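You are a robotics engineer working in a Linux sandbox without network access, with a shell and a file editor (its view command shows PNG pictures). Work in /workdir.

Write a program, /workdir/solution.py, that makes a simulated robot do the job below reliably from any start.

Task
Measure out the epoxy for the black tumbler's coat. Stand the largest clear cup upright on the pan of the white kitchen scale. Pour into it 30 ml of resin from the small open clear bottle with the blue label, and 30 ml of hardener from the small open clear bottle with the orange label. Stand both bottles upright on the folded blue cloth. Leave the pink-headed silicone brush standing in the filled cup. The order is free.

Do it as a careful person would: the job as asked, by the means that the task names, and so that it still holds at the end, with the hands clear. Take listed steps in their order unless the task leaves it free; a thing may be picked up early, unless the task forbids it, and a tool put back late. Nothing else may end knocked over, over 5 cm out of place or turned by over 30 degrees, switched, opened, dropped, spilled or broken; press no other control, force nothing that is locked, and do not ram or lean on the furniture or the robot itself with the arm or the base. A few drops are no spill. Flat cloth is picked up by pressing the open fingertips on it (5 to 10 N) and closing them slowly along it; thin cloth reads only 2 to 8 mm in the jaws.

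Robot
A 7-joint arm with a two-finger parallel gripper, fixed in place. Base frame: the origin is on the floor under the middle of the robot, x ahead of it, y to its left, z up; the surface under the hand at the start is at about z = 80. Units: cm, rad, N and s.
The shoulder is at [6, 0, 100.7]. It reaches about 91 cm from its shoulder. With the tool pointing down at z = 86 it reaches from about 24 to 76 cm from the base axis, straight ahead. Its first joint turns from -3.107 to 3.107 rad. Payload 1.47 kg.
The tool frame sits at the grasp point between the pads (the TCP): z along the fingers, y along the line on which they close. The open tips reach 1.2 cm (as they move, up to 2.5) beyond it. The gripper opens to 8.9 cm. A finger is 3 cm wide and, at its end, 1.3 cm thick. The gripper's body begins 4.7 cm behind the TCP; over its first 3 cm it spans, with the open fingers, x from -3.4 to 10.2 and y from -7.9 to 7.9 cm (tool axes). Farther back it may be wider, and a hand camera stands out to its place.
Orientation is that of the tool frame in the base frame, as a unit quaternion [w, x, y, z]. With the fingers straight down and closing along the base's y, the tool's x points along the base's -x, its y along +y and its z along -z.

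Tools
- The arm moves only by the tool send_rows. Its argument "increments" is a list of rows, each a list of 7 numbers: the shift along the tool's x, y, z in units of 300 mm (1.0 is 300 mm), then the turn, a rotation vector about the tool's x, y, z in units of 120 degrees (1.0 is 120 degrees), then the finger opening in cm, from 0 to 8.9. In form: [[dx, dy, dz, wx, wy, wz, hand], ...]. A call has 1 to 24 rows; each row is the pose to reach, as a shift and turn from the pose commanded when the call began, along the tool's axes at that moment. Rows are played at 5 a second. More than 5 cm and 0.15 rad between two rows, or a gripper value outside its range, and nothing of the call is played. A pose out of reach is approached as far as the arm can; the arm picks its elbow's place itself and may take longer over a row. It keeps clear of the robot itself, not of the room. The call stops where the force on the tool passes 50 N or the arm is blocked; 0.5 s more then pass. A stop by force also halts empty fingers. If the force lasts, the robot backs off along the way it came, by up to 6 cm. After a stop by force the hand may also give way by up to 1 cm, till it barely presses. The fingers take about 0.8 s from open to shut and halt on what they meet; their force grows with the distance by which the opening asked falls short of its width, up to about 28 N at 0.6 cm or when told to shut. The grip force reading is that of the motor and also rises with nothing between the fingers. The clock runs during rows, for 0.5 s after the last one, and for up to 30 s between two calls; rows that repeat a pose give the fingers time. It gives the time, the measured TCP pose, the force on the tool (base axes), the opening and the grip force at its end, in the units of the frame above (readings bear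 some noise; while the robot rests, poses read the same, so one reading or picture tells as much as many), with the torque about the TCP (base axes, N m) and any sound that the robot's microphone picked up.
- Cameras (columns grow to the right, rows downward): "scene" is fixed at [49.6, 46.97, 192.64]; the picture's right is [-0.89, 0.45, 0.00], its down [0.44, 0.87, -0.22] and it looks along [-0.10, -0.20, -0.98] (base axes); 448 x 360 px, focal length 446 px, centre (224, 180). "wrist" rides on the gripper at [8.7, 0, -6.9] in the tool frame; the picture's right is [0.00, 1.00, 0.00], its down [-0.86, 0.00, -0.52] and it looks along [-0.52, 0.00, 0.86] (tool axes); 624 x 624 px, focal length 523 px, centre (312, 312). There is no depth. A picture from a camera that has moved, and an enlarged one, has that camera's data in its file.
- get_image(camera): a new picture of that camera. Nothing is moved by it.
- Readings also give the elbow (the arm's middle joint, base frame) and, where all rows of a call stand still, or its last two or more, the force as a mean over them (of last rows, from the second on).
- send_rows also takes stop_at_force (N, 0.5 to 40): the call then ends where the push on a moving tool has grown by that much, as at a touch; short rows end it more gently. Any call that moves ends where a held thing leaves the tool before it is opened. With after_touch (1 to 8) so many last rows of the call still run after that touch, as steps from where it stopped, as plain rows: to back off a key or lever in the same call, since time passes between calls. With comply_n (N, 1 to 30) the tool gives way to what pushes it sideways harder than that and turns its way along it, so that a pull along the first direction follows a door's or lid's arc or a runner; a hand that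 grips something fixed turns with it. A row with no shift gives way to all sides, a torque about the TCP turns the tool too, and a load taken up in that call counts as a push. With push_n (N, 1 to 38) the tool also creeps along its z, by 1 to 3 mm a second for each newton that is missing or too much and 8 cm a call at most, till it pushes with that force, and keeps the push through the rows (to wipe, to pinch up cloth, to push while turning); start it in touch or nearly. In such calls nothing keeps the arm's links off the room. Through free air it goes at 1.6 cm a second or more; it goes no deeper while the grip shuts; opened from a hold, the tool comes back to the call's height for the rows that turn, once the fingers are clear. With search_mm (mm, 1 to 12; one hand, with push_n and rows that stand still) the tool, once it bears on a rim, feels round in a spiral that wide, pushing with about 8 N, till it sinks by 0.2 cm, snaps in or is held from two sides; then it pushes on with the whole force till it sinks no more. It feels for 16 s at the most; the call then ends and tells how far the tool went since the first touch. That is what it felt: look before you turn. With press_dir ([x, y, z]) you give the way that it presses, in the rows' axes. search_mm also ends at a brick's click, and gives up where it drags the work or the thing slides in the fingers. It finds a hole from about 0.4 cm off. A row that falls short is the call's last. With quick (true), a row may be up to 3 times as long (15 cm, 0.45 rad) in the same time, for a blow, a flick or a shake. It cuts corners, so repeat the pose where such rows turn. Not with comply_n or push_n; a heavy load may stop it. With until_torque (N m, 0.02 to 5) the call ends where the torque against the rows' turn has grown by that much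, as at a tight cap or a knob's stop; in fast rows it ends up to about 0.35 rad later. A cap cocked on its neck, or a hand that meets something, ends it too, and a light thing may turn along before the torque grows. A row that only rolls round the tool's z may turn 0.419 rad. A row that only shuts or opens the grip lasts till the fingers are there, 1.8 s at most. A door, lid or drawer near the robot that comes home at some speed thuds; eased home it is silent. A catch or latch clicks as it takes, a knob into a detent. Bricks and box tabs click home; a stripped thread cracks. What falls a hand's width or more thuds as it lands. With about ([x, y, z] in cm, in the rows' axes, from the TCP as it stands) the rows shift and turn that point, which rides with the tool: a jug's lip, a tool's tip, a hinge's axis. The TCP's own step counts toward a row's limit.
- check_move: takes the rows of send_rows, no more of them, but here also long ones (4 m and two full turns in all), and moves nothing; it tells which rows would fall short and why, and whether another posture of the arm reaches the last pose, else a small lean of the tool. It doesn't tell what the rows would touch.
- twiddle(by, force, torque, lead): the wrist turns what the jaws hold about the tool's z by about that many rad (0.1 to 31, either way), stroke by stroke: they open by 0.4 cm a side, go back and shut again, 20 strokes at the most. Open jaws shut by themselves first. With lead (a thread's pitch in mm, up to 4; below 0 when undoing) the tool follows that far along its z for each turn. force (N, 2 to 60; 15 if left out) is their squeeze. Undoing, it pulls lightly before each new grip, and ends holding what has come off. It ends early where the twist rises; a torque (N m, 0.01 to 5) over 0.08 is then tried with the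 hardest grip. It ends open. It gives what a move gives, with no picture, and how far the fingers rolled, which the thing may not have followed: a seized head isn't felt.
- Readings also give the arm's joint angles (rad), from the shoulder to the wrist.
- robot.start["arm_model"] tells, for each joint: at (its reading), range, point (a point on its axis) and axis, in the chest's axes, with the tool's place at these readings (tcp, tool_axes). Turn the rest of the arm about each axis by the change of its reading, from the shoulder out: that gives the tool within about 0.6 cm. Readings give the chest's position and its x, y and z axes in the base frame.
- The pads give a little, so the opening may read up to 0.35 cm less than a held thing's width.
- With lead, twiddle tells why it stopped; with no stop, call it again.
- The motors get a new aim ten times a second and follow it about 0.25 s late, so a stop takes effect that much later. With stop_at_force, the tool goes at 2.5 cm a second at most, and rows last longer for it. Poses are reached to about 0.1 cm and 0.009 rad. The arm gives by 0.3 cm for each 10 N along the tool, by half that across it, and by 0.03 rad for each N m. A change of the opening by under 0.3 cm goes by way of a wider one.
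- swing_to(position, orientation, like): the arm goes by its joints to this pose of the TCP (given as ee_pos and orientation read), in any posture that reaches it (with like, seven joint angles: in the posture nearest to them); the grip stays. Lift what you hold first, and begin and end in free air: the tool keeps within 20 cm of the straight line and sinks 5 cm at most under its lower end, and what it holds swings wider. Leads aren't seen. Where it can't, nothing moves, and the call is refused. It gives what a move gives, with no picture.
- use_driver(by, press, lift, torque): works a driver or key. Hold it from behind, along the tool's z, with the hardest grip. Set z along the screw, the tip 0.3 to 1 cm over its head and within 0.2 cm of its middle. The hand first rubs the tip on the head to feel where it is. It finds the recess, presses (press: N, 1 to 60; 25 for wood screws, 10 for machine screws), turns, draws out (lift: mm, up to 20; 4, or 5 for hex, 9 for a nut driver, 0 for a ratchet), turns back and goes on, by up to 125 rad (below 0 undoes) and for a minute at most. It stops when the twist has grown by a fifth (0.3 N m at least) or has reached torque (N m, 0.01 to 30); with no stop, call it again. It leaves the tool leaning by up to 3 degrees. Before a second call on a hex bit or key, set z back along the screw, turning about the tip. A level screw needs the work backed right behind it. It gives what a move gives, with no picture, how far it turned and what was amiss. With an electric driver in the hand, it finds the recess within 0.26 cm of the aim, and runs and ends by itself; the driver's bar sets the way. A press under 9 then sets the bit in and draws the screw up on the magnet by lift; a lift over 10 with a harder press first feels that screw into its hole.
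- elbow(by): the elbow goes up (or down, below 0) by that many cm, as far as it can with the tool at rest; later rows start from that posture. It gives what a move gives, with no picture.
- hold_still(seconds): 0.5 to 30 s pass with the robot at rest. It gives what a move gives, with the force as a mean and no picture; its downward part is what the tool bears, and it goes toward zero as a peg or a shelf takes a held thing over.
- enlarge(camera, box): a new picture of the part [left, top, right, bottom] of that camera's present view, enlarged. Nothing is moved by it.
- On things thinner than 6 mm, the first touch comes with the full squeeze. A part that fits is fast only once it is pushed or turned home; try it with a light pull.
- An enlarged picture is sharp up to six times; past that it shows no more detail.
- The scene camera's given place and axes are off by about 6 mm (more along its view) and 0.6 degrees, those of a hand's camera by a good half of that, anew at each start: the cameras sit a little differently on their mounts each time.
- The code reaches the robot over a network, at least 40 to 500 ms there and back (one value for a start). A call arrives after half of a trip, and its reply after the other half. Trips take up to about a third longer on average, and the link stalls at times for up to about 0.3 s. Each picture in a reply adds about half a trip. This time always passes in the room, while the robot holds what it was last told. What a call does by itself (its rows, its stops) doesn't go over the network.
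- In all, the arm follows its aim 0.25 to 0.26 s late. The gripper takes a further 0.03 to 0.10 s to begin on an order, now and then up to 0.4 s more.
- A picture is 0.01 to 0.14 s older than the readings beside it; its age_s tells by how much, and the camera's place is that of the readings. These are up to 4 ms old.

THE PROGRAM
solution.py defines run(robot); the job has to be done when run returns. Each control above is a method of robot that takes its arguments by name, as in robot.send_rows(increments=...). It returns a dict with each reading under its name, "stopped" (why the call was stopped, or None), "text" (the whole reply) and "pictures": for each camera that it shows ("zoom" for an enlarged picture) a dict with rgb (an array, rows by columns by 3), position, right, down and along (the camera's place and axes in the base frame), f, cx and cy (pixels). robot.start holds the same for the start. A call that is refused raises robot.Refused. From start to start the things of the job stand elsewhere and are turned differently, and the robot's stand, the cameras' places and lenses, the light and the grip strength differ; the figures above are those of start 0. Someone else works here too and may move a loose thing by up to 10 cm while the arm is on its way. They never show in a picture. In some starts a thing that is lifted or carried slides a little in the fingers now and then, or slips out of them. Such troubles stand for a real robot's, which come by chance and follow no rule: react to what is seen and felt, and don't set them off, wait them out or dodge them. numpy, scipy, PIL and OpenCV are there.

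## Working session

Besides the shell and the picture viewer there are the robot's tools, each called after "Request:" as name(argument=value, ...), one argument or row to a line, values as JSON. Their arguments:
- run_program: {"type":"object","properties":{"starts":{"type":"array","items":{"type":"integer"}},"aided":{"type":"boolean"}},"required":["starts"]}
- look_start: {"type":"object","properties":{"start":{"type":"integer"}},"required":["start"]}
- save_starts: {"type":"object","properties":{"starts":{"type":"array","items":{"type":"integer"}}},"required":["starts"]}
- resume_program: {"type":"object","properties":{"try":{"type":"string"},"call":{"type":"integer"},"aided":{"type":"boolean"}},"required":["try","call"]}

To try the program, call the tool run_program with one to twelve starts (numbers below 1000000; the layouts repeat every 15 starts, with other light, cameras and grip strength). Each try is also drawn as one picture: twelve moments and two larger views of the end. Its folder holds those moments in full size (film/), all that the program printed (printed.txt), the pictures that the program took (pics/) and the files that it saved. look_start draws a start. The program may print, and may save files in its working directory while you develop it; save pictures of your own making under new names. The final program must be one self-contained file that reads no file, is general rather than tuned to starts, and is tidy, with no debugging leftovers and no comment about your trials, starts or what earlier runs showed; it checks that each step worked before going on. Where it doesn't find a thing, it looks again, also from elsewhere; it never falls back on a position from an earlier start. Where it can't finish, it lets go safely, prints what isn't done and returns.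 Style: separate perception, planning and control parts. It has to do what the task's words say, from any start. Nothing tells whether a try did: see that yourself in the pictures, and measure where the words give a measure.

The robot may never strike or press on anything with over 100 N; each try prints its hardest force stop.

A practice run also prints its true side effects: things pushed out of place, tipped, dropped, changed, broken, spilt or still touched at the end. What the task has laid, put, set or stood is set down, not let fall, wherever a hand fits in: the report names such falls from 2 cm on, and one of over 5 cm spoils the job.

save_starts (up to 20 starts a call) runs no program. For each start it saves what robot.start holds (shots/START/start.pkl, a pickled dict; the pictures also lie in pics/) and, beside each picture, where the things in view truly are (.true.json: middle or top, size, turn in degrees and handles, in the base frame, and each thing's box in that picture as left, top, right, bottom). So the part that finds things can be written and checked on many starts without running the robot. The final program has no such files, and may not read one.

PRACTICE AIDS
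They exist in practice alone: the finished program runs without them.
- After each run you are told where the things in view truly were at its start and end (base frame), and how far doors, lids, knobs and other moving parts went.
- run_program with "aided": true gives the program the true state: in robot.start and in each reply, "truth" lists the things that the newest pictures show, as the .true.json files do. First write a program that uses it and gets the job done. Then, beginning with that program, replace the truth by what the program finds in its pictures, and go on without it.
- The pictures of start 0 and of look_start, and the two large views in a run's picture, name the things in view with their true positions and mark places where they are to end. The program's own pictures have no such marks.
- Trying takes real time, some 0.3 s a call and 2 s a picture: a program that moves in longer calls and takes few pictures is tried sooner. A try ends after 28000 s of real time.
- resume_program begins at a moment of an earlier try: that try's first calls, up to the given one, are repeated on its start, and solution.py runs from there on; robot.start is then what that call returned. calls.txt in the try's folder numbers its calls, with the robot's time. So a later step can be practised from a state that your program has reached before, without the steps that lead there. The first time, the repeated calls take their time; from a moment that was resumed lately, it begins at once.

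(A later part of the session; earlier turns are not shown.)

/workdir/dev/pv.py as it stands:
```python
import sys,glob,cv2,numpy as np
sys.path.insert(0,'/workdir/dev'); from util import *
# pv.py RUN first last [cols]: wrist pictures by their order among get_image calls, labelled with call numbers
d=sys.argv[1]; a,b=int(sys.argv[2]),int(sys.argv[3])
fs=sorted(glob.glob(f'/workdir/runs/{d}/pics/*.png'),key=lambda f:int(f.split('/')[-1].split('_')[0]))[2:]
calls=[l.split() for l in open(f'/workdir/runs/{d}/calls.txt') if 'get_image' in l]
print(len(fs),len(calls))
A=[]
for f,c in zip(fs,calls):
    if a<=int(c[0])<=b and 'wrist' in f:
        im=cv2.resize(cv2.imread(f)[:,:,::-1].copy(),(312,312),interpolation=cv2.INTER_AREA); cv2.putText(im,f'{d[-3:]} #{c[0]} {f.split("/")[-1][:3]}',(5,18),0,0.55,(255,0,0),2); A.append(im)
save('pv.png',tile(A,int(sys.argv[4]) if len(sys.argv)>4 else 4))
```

View /workdir/view/fin_w.png

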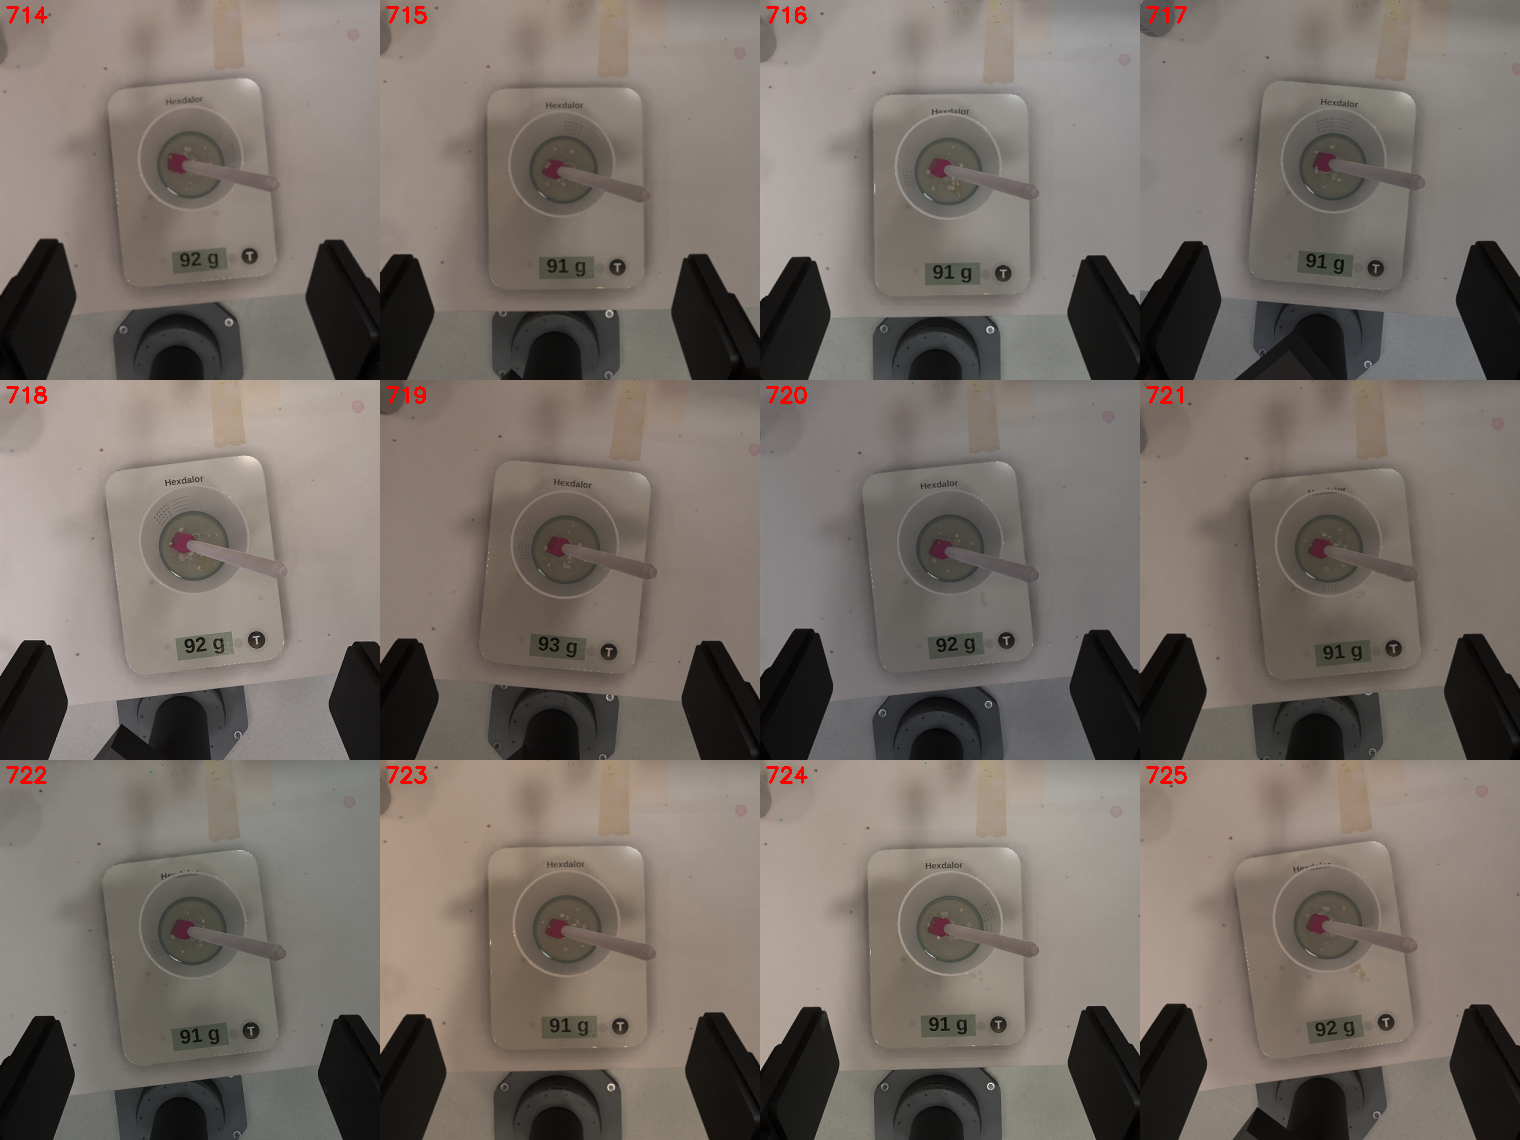

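View /workdir/view/fin_s.png

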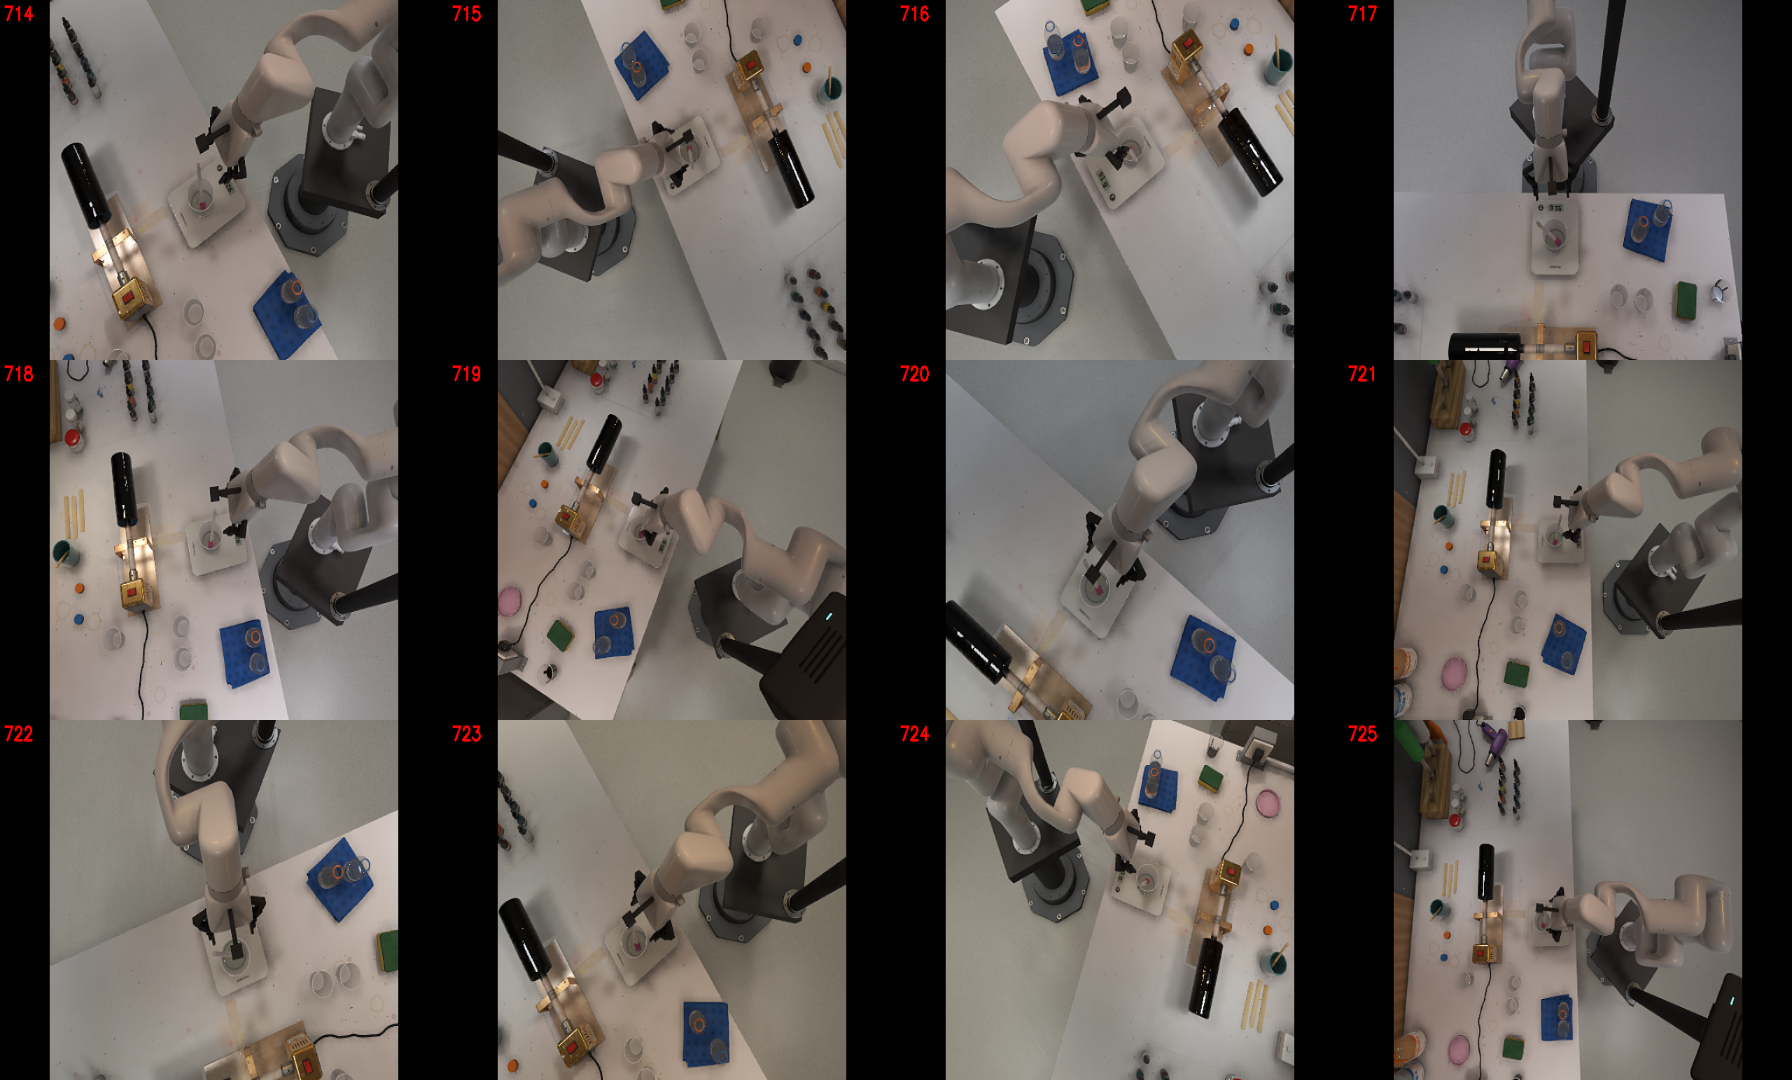

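View /workdir/view/pv1.png

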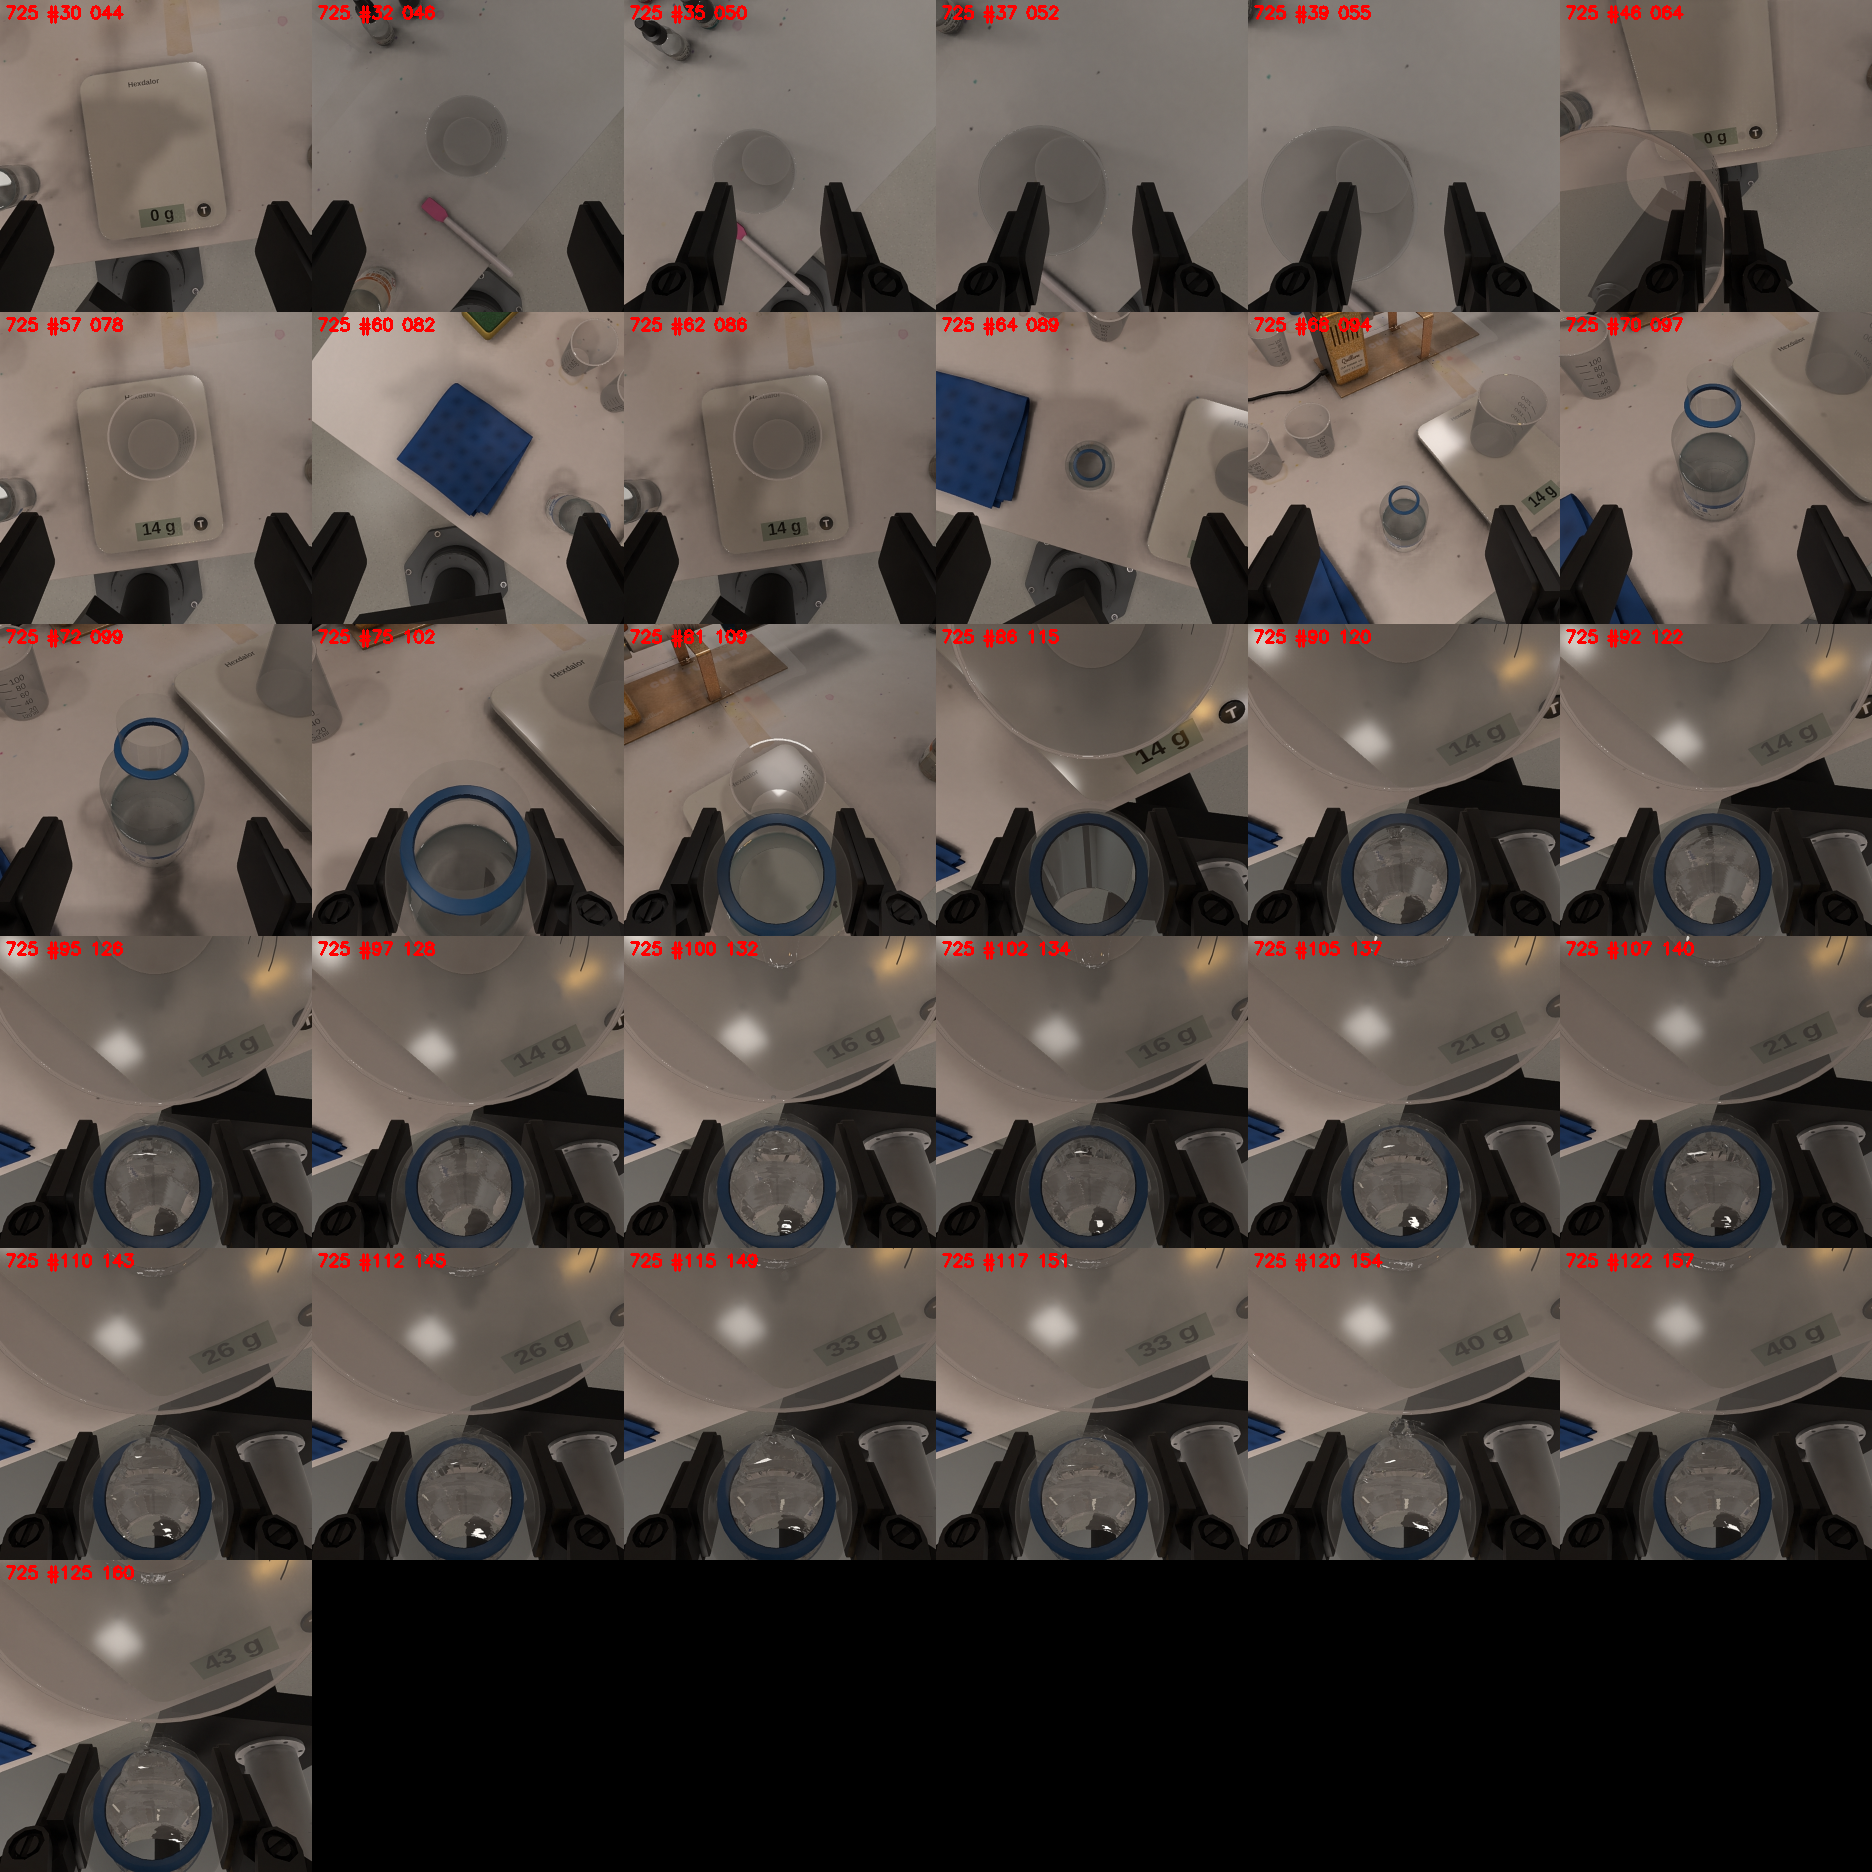

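View /workdir/view/pv2.png

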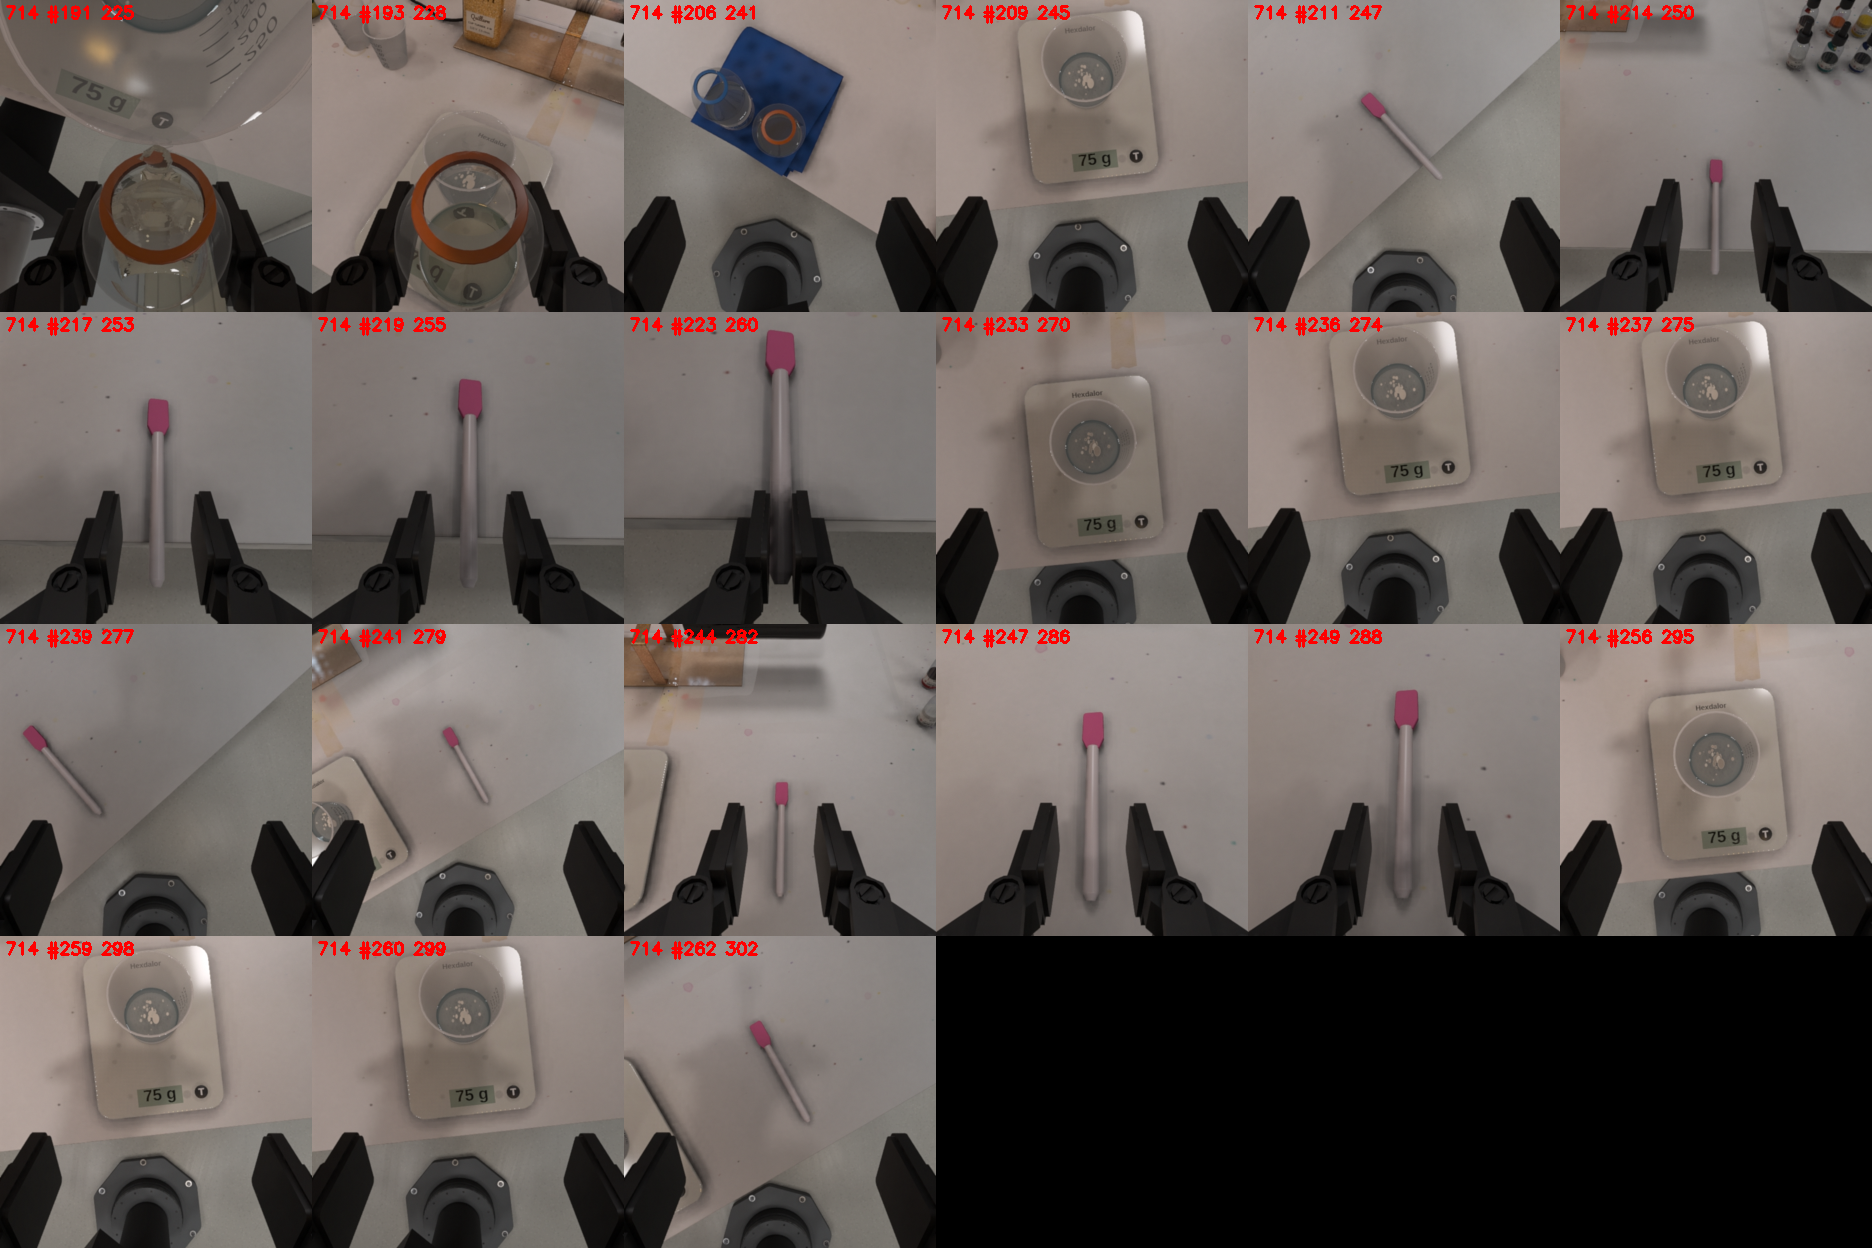

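```bash
cd /workdir && md5sum solution.py dev/final_d.py && timeout 40 python3 dev/pv.py 060_start725 140 230 6; d=$(ls -d */060_start725 060_start725 2>/dev/null | head -1); echo $d; cat $d/printed.txt | head -60; grep -n -i "left\|slip" $d/calls.txt | head
```

```text
ee232c1b10186854f30bd8e81abab71d  solution.py
ee232c1b10186854f30bd8e81abab71d  dev/final_d.py
108 108
runs/060_start725
Setback: stopped in row 7: the held thing left the tool; the commanded pose is now the measured one
Poured: 32 g of resin, 30 g of hardener
Done.
```

View /workdir/view/pv.png

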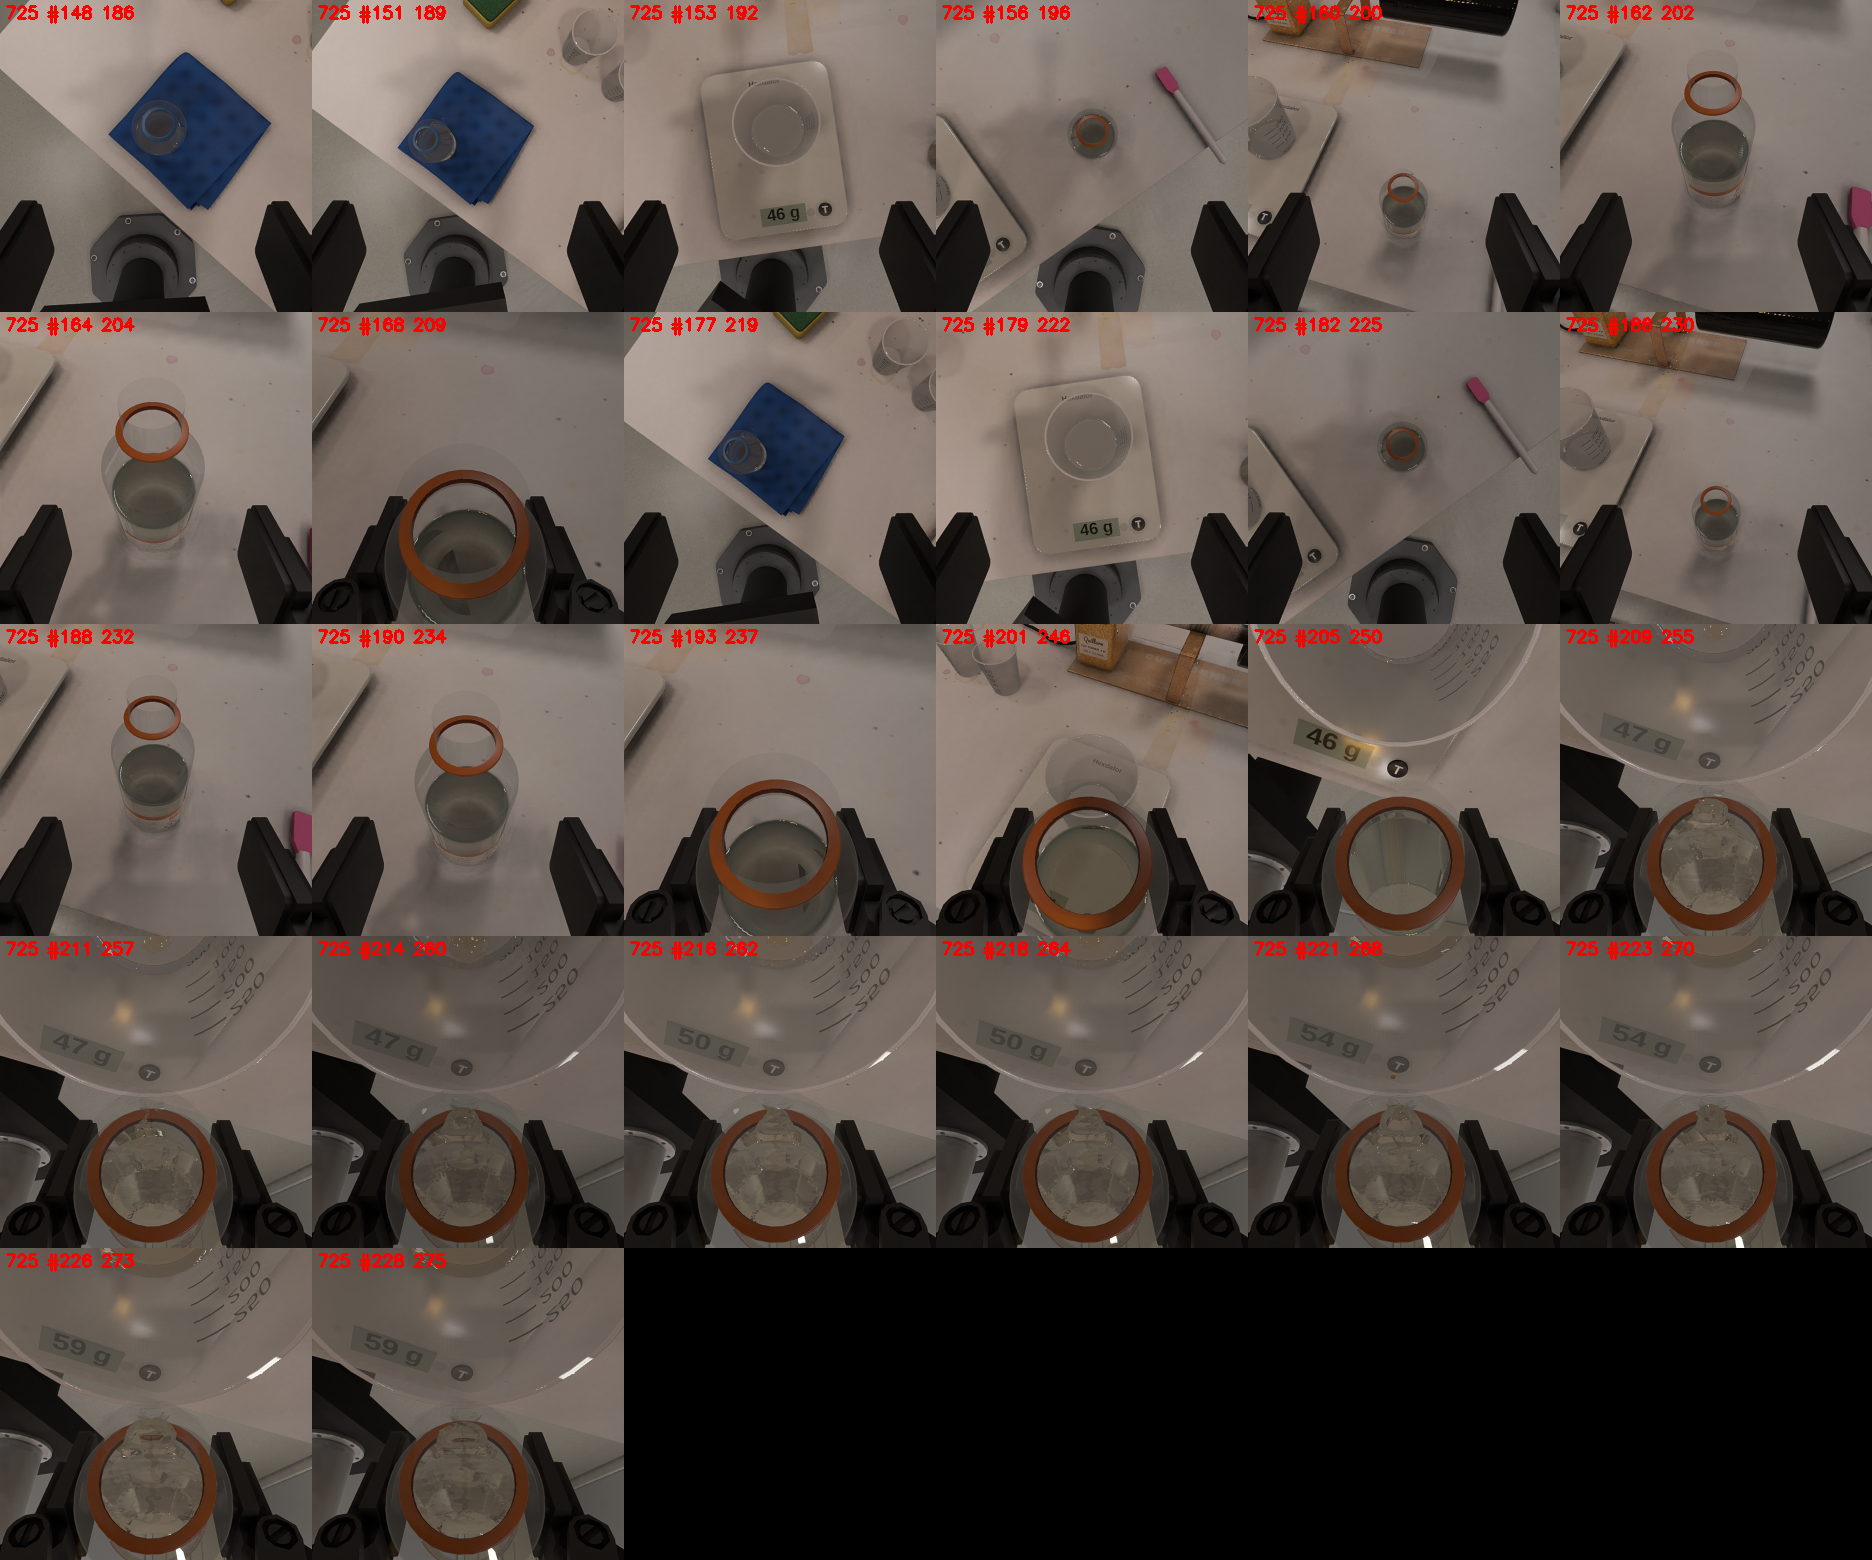

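```bash
cd /workdir && ls runs/060_start725; ls runs/060_start725/pics | tr '\n' ' ' | cut -c1-3000; echo; wc -l runs/060_start725/calls.txt; cut -c1-150 runs/060_start725/calls.txt | sed -n 120,260p
```

```text
calls.txt
film
film.png
pics
printed.txt
solution.py
000_scene.json 000_scene.png 000_wrist.json 000_wrist.png 002_wrist.json 002_wrist.png 005_wrist.json 005_wrist.png 008_wrist.json 008_wrist.png 011_wrist.json 011_wrist.png 015_wrist.json 015_wrist.png 020_wrist.json 020_wrist.png 024_wrist.json 024_wrist.png 028_wrist.json 028_wrist.png 032_wrist.json 032_wrist.png 036_wrist.json 036_wrist.png 040_wrist.json 040_wrist.png 044_wrist.json 044_wrist.png 046_wrist.json 046_wrist.png 050_wrist.json 050_wrist.png 052_wrist.json 052_wrist.png 055_wrist.json 055_wrist.png 064_wrist.json 064_wrist.png 078_wrist.json 078_wrist.png 082_wrist.json 082_wrist.png 086_wrist.json 086_wrist.png 089_wrist.json 089_wrist.png 094_wrist.json 094_wrist.png 097_wrist.json 097_wrist.png 099_wrist.json 099_wrist.png 102_wrist.json 102_wrist.png 109_wrist.json 109_wrist.png 115_wrist.json 115_wrist.png 120_wrist.json 120_wrist.png 122_wrist.json 122_wrist.png 126_wrist.json 126_wrist.png 128_wrist.json 128_wrist.png 132_wrist.json 132_wrist.png 134_wrist.json 134_wrist.png 137_wrist.json 137_wrist.png 140_wrist.json 140_wrist.png 143_wrist.json 143_wrist.png 145_wrist.json 145_wrist.png 149_wrist.json 149_wrist.png 151_wrist.json 151_wrist.png 154_wrist.json 154_wrist.png 157_wrist.json 157_wrist.png 160_wrist.json 160_wrist.png 162_wrist.json 162_wrist.png 166_wrist.json 166_wrist.png 168_wrist.json 168_wrist.png 170_wrist.json 170_wrist.png 176_scene.json 176_scene.png 186_wrist.json 186_wrist.png 189_wrist.json 189_wrist.png 192_wrist.json 192_wrist.png 196_wrist.json 196_wrist.png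 200_wrist.json 200_wrist.png 202_wrist.json 202_wrist.png 204_wrist.json 204_wrist.png 209_wrist.json 209_wrist.png 219_wrist.json 219_wrist.png 222_wrist.json 222_wrist.png 225_wrist.json 225_wrist.png 230_wrist.json 230_wrist.png 232_wrist.json 232_wrist.png 234_wrist.json 234_wrist.png 237_wrist.json 237_wrist.png 246_wrist.json 246_wrist.png 250_wrist.json 250_wrist.png 255_wrist.json 255_wrist.png 257_wrist.json 257_wrist.png 260_wrist.json 260_wrist.png 262_wrist.json 262_wrist.png 264_wrist.json 264_wrist.png 268_wrist.json 268_wrist.png 270_wrist.json 270_wrist.png 273_wrist.json 273_wrist.png 275_wrist.json 275_wrist.png 278_wrist.json 278_wrist.png 281_wrist.json 281_wrist.png 284_wrist.json 284_wrist.png 286_wrist.json 286_wrist.png 289_wrist.json 289_wrist.png 291_wrist.json 291_wrist.png 295_wrist.json 295_wrist.png 297_wrist.json 297_wrist.png 299_wrist.json 299_wrist.png 302_wrist.json 302_wrist.png 304_wrist.json 304_wrist.png 307_wrist.json 307_wrist.png 310_wrist.json 310_wrist.png 313_wrist.json 313_wrist.png 315_wrist.json 315_wrist.png 318_wrist.json 318_wrist.png 320_wrist.json 320_wrist.png 324_wrist.json 324_wrist.png 326_wrist.json 326_wrist.png 328_wrist.json 328_wrist.png 332_scene.json 332_scene.png 341_wrist.json 341_wrist.png 344_wrist.json 344_wrist.png 347_wrist.json 347_wrist.png 352_wrist.json 352_wrist.png 354_wrist.json 354_wrist.png 356_wrist.json 356_wrist.png 360_wrist.json 360_wrist.png 366_wrist.jso

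332 runs/060_start725/calls.txt
120 234.2 s get_image
121 237.0 s hold_still
122 237.3 s get_image
123 238.1 s check_move
124 243.8 s send_rows
125 244.1 s get_image
126 246.9 s hold_still
127 247.2 s get_image
128 248.0 s check_move
129 253.7 s send_rows
130 254.0 s get_image
131 256.7 s hold_still
132 257.1 s get_image
133 261.8 s send_rows
134 262.1 s get_image
135 263.6 s send_rows
136 264.1 s check_move
137 267.0 s send_rows
138 268.2 s elbow
139 268.6 s get_image
140 270.8 s send_rows
141 273.8 s send_rows
142 275.5 s send_rows
143 278.0 s send_rows
144 280.0 s send_rows
145 283.7 s swing_to
146 285.4 s elbow
147 286.8 s send_rows
148 287.2 s get_image
149 290.1 s swing_to
150 291.8 s elbow
151 292.1 s get_image
152 297.9 s send_rows
153 298.3 s get_image
154 302.7 s swing_to
155 304.2 s elbow
156 304.6 s get_image
157 306.5 s check_move
158 309.2 s send_rows
159 310.6 s elbow
160 310.9 s get_image
161 313.1 s send_rows
162 313.5 s get_image
163 315.3 s send_rows
164 315.7 s get_image
165 318.5 s send_rows
166 319.5 s send_rows
167 321.2 s send_rows
168 321.6 s get_image
169 323.2 s send_rows
170 326.0 s send_rows
171 327.4 s hold_still
172 329.4 s send_rows
173 332.0 s send_rows
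174 334.7 s swing_to
175 336.2 s elbow
176 337.8 s send_rows
177 338.2 s get_image
178 344.8 s send_rows
179 345.2 s get_image
180 351.3 s swing_to
181 352.9 s elbow
182 353.2 s get_image
183 356.0 s check_move
184 358.7 s send_rows
185 360.0 s elbow
186 360.4 s get_image
187 362.7 s send_rows
188 363.1 s get_image
189 364.9 s send_rows
190 365.4 s get_image
191 367.4 s send_rows
192 369.6 s send_rows
193 370.0 s get_image
194 371.5 s send_rows
195 373.9 s send_rows
196 375.0 s elbow
197 375.4 s check_move
198 376.5 s elbow
199 379.3 s send_rows
200 380.6 s send_rows
201 380.9 s get_image
202 383.8 s send_rows
203 386.4 s send_rows
204 388.3 s send_rows
205 388.7 s get_image
206 390.5 s send_rows
207 390.9 s check_move
208 396.6 s send_rows
209 397.0 s get_image
210 399.9 s hold_still
211 400.2 s get_image
212 401.1 s check_move
213 406.9 s send_rows
214 407.3 s get_image
215 410.1 s hold_still
216 410.4 s get_image
217 413.3 s hold_still
218 413.6 s get_image
219 414.4 s check_move
220 420.1 s send_rows
221 420.5 s get_image
222 423.3 s hold_still
223 423.6 s get_image
224 424.5 s check_move
225 430.2 s send_rows
226 430.5 s get_image
227 433.3 s hold_still
228 433.7 s get_image
229 434.6 s check_move
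230 440.3 s send_rows
231 440.6 s get_image
232 443.5 s hold_still
233 443.8 s get_image
234 444.6 s check_move
235 450.3 s send_rows
236 450.7 s get_image
237 453.6 s hold_still
238 454.0 s get_image
239 454.8 s check_move
240 460.5 s send_rows
241 460.9 s get_image
242 463.7 s hold_still
243 464.1 s get_image
244 464.9 s check_move
245 470.6 s send_rows
246 471.0 s get_image
247 473.9 s hold_still
248 474.2 s get_image
249 476.9 s hold_still
250 477.3 s get_image
251 478.1 s check_move
252 483.8 s send_rows
253 484.1 s get_image
254 486.9 s hold_still
255 487.3 s get_image
256 488.1 s check_move
257 493.7 s send_rows
258 494.1 s get_image
259 497.0 s hold_still
260 497.4 s get_image
```

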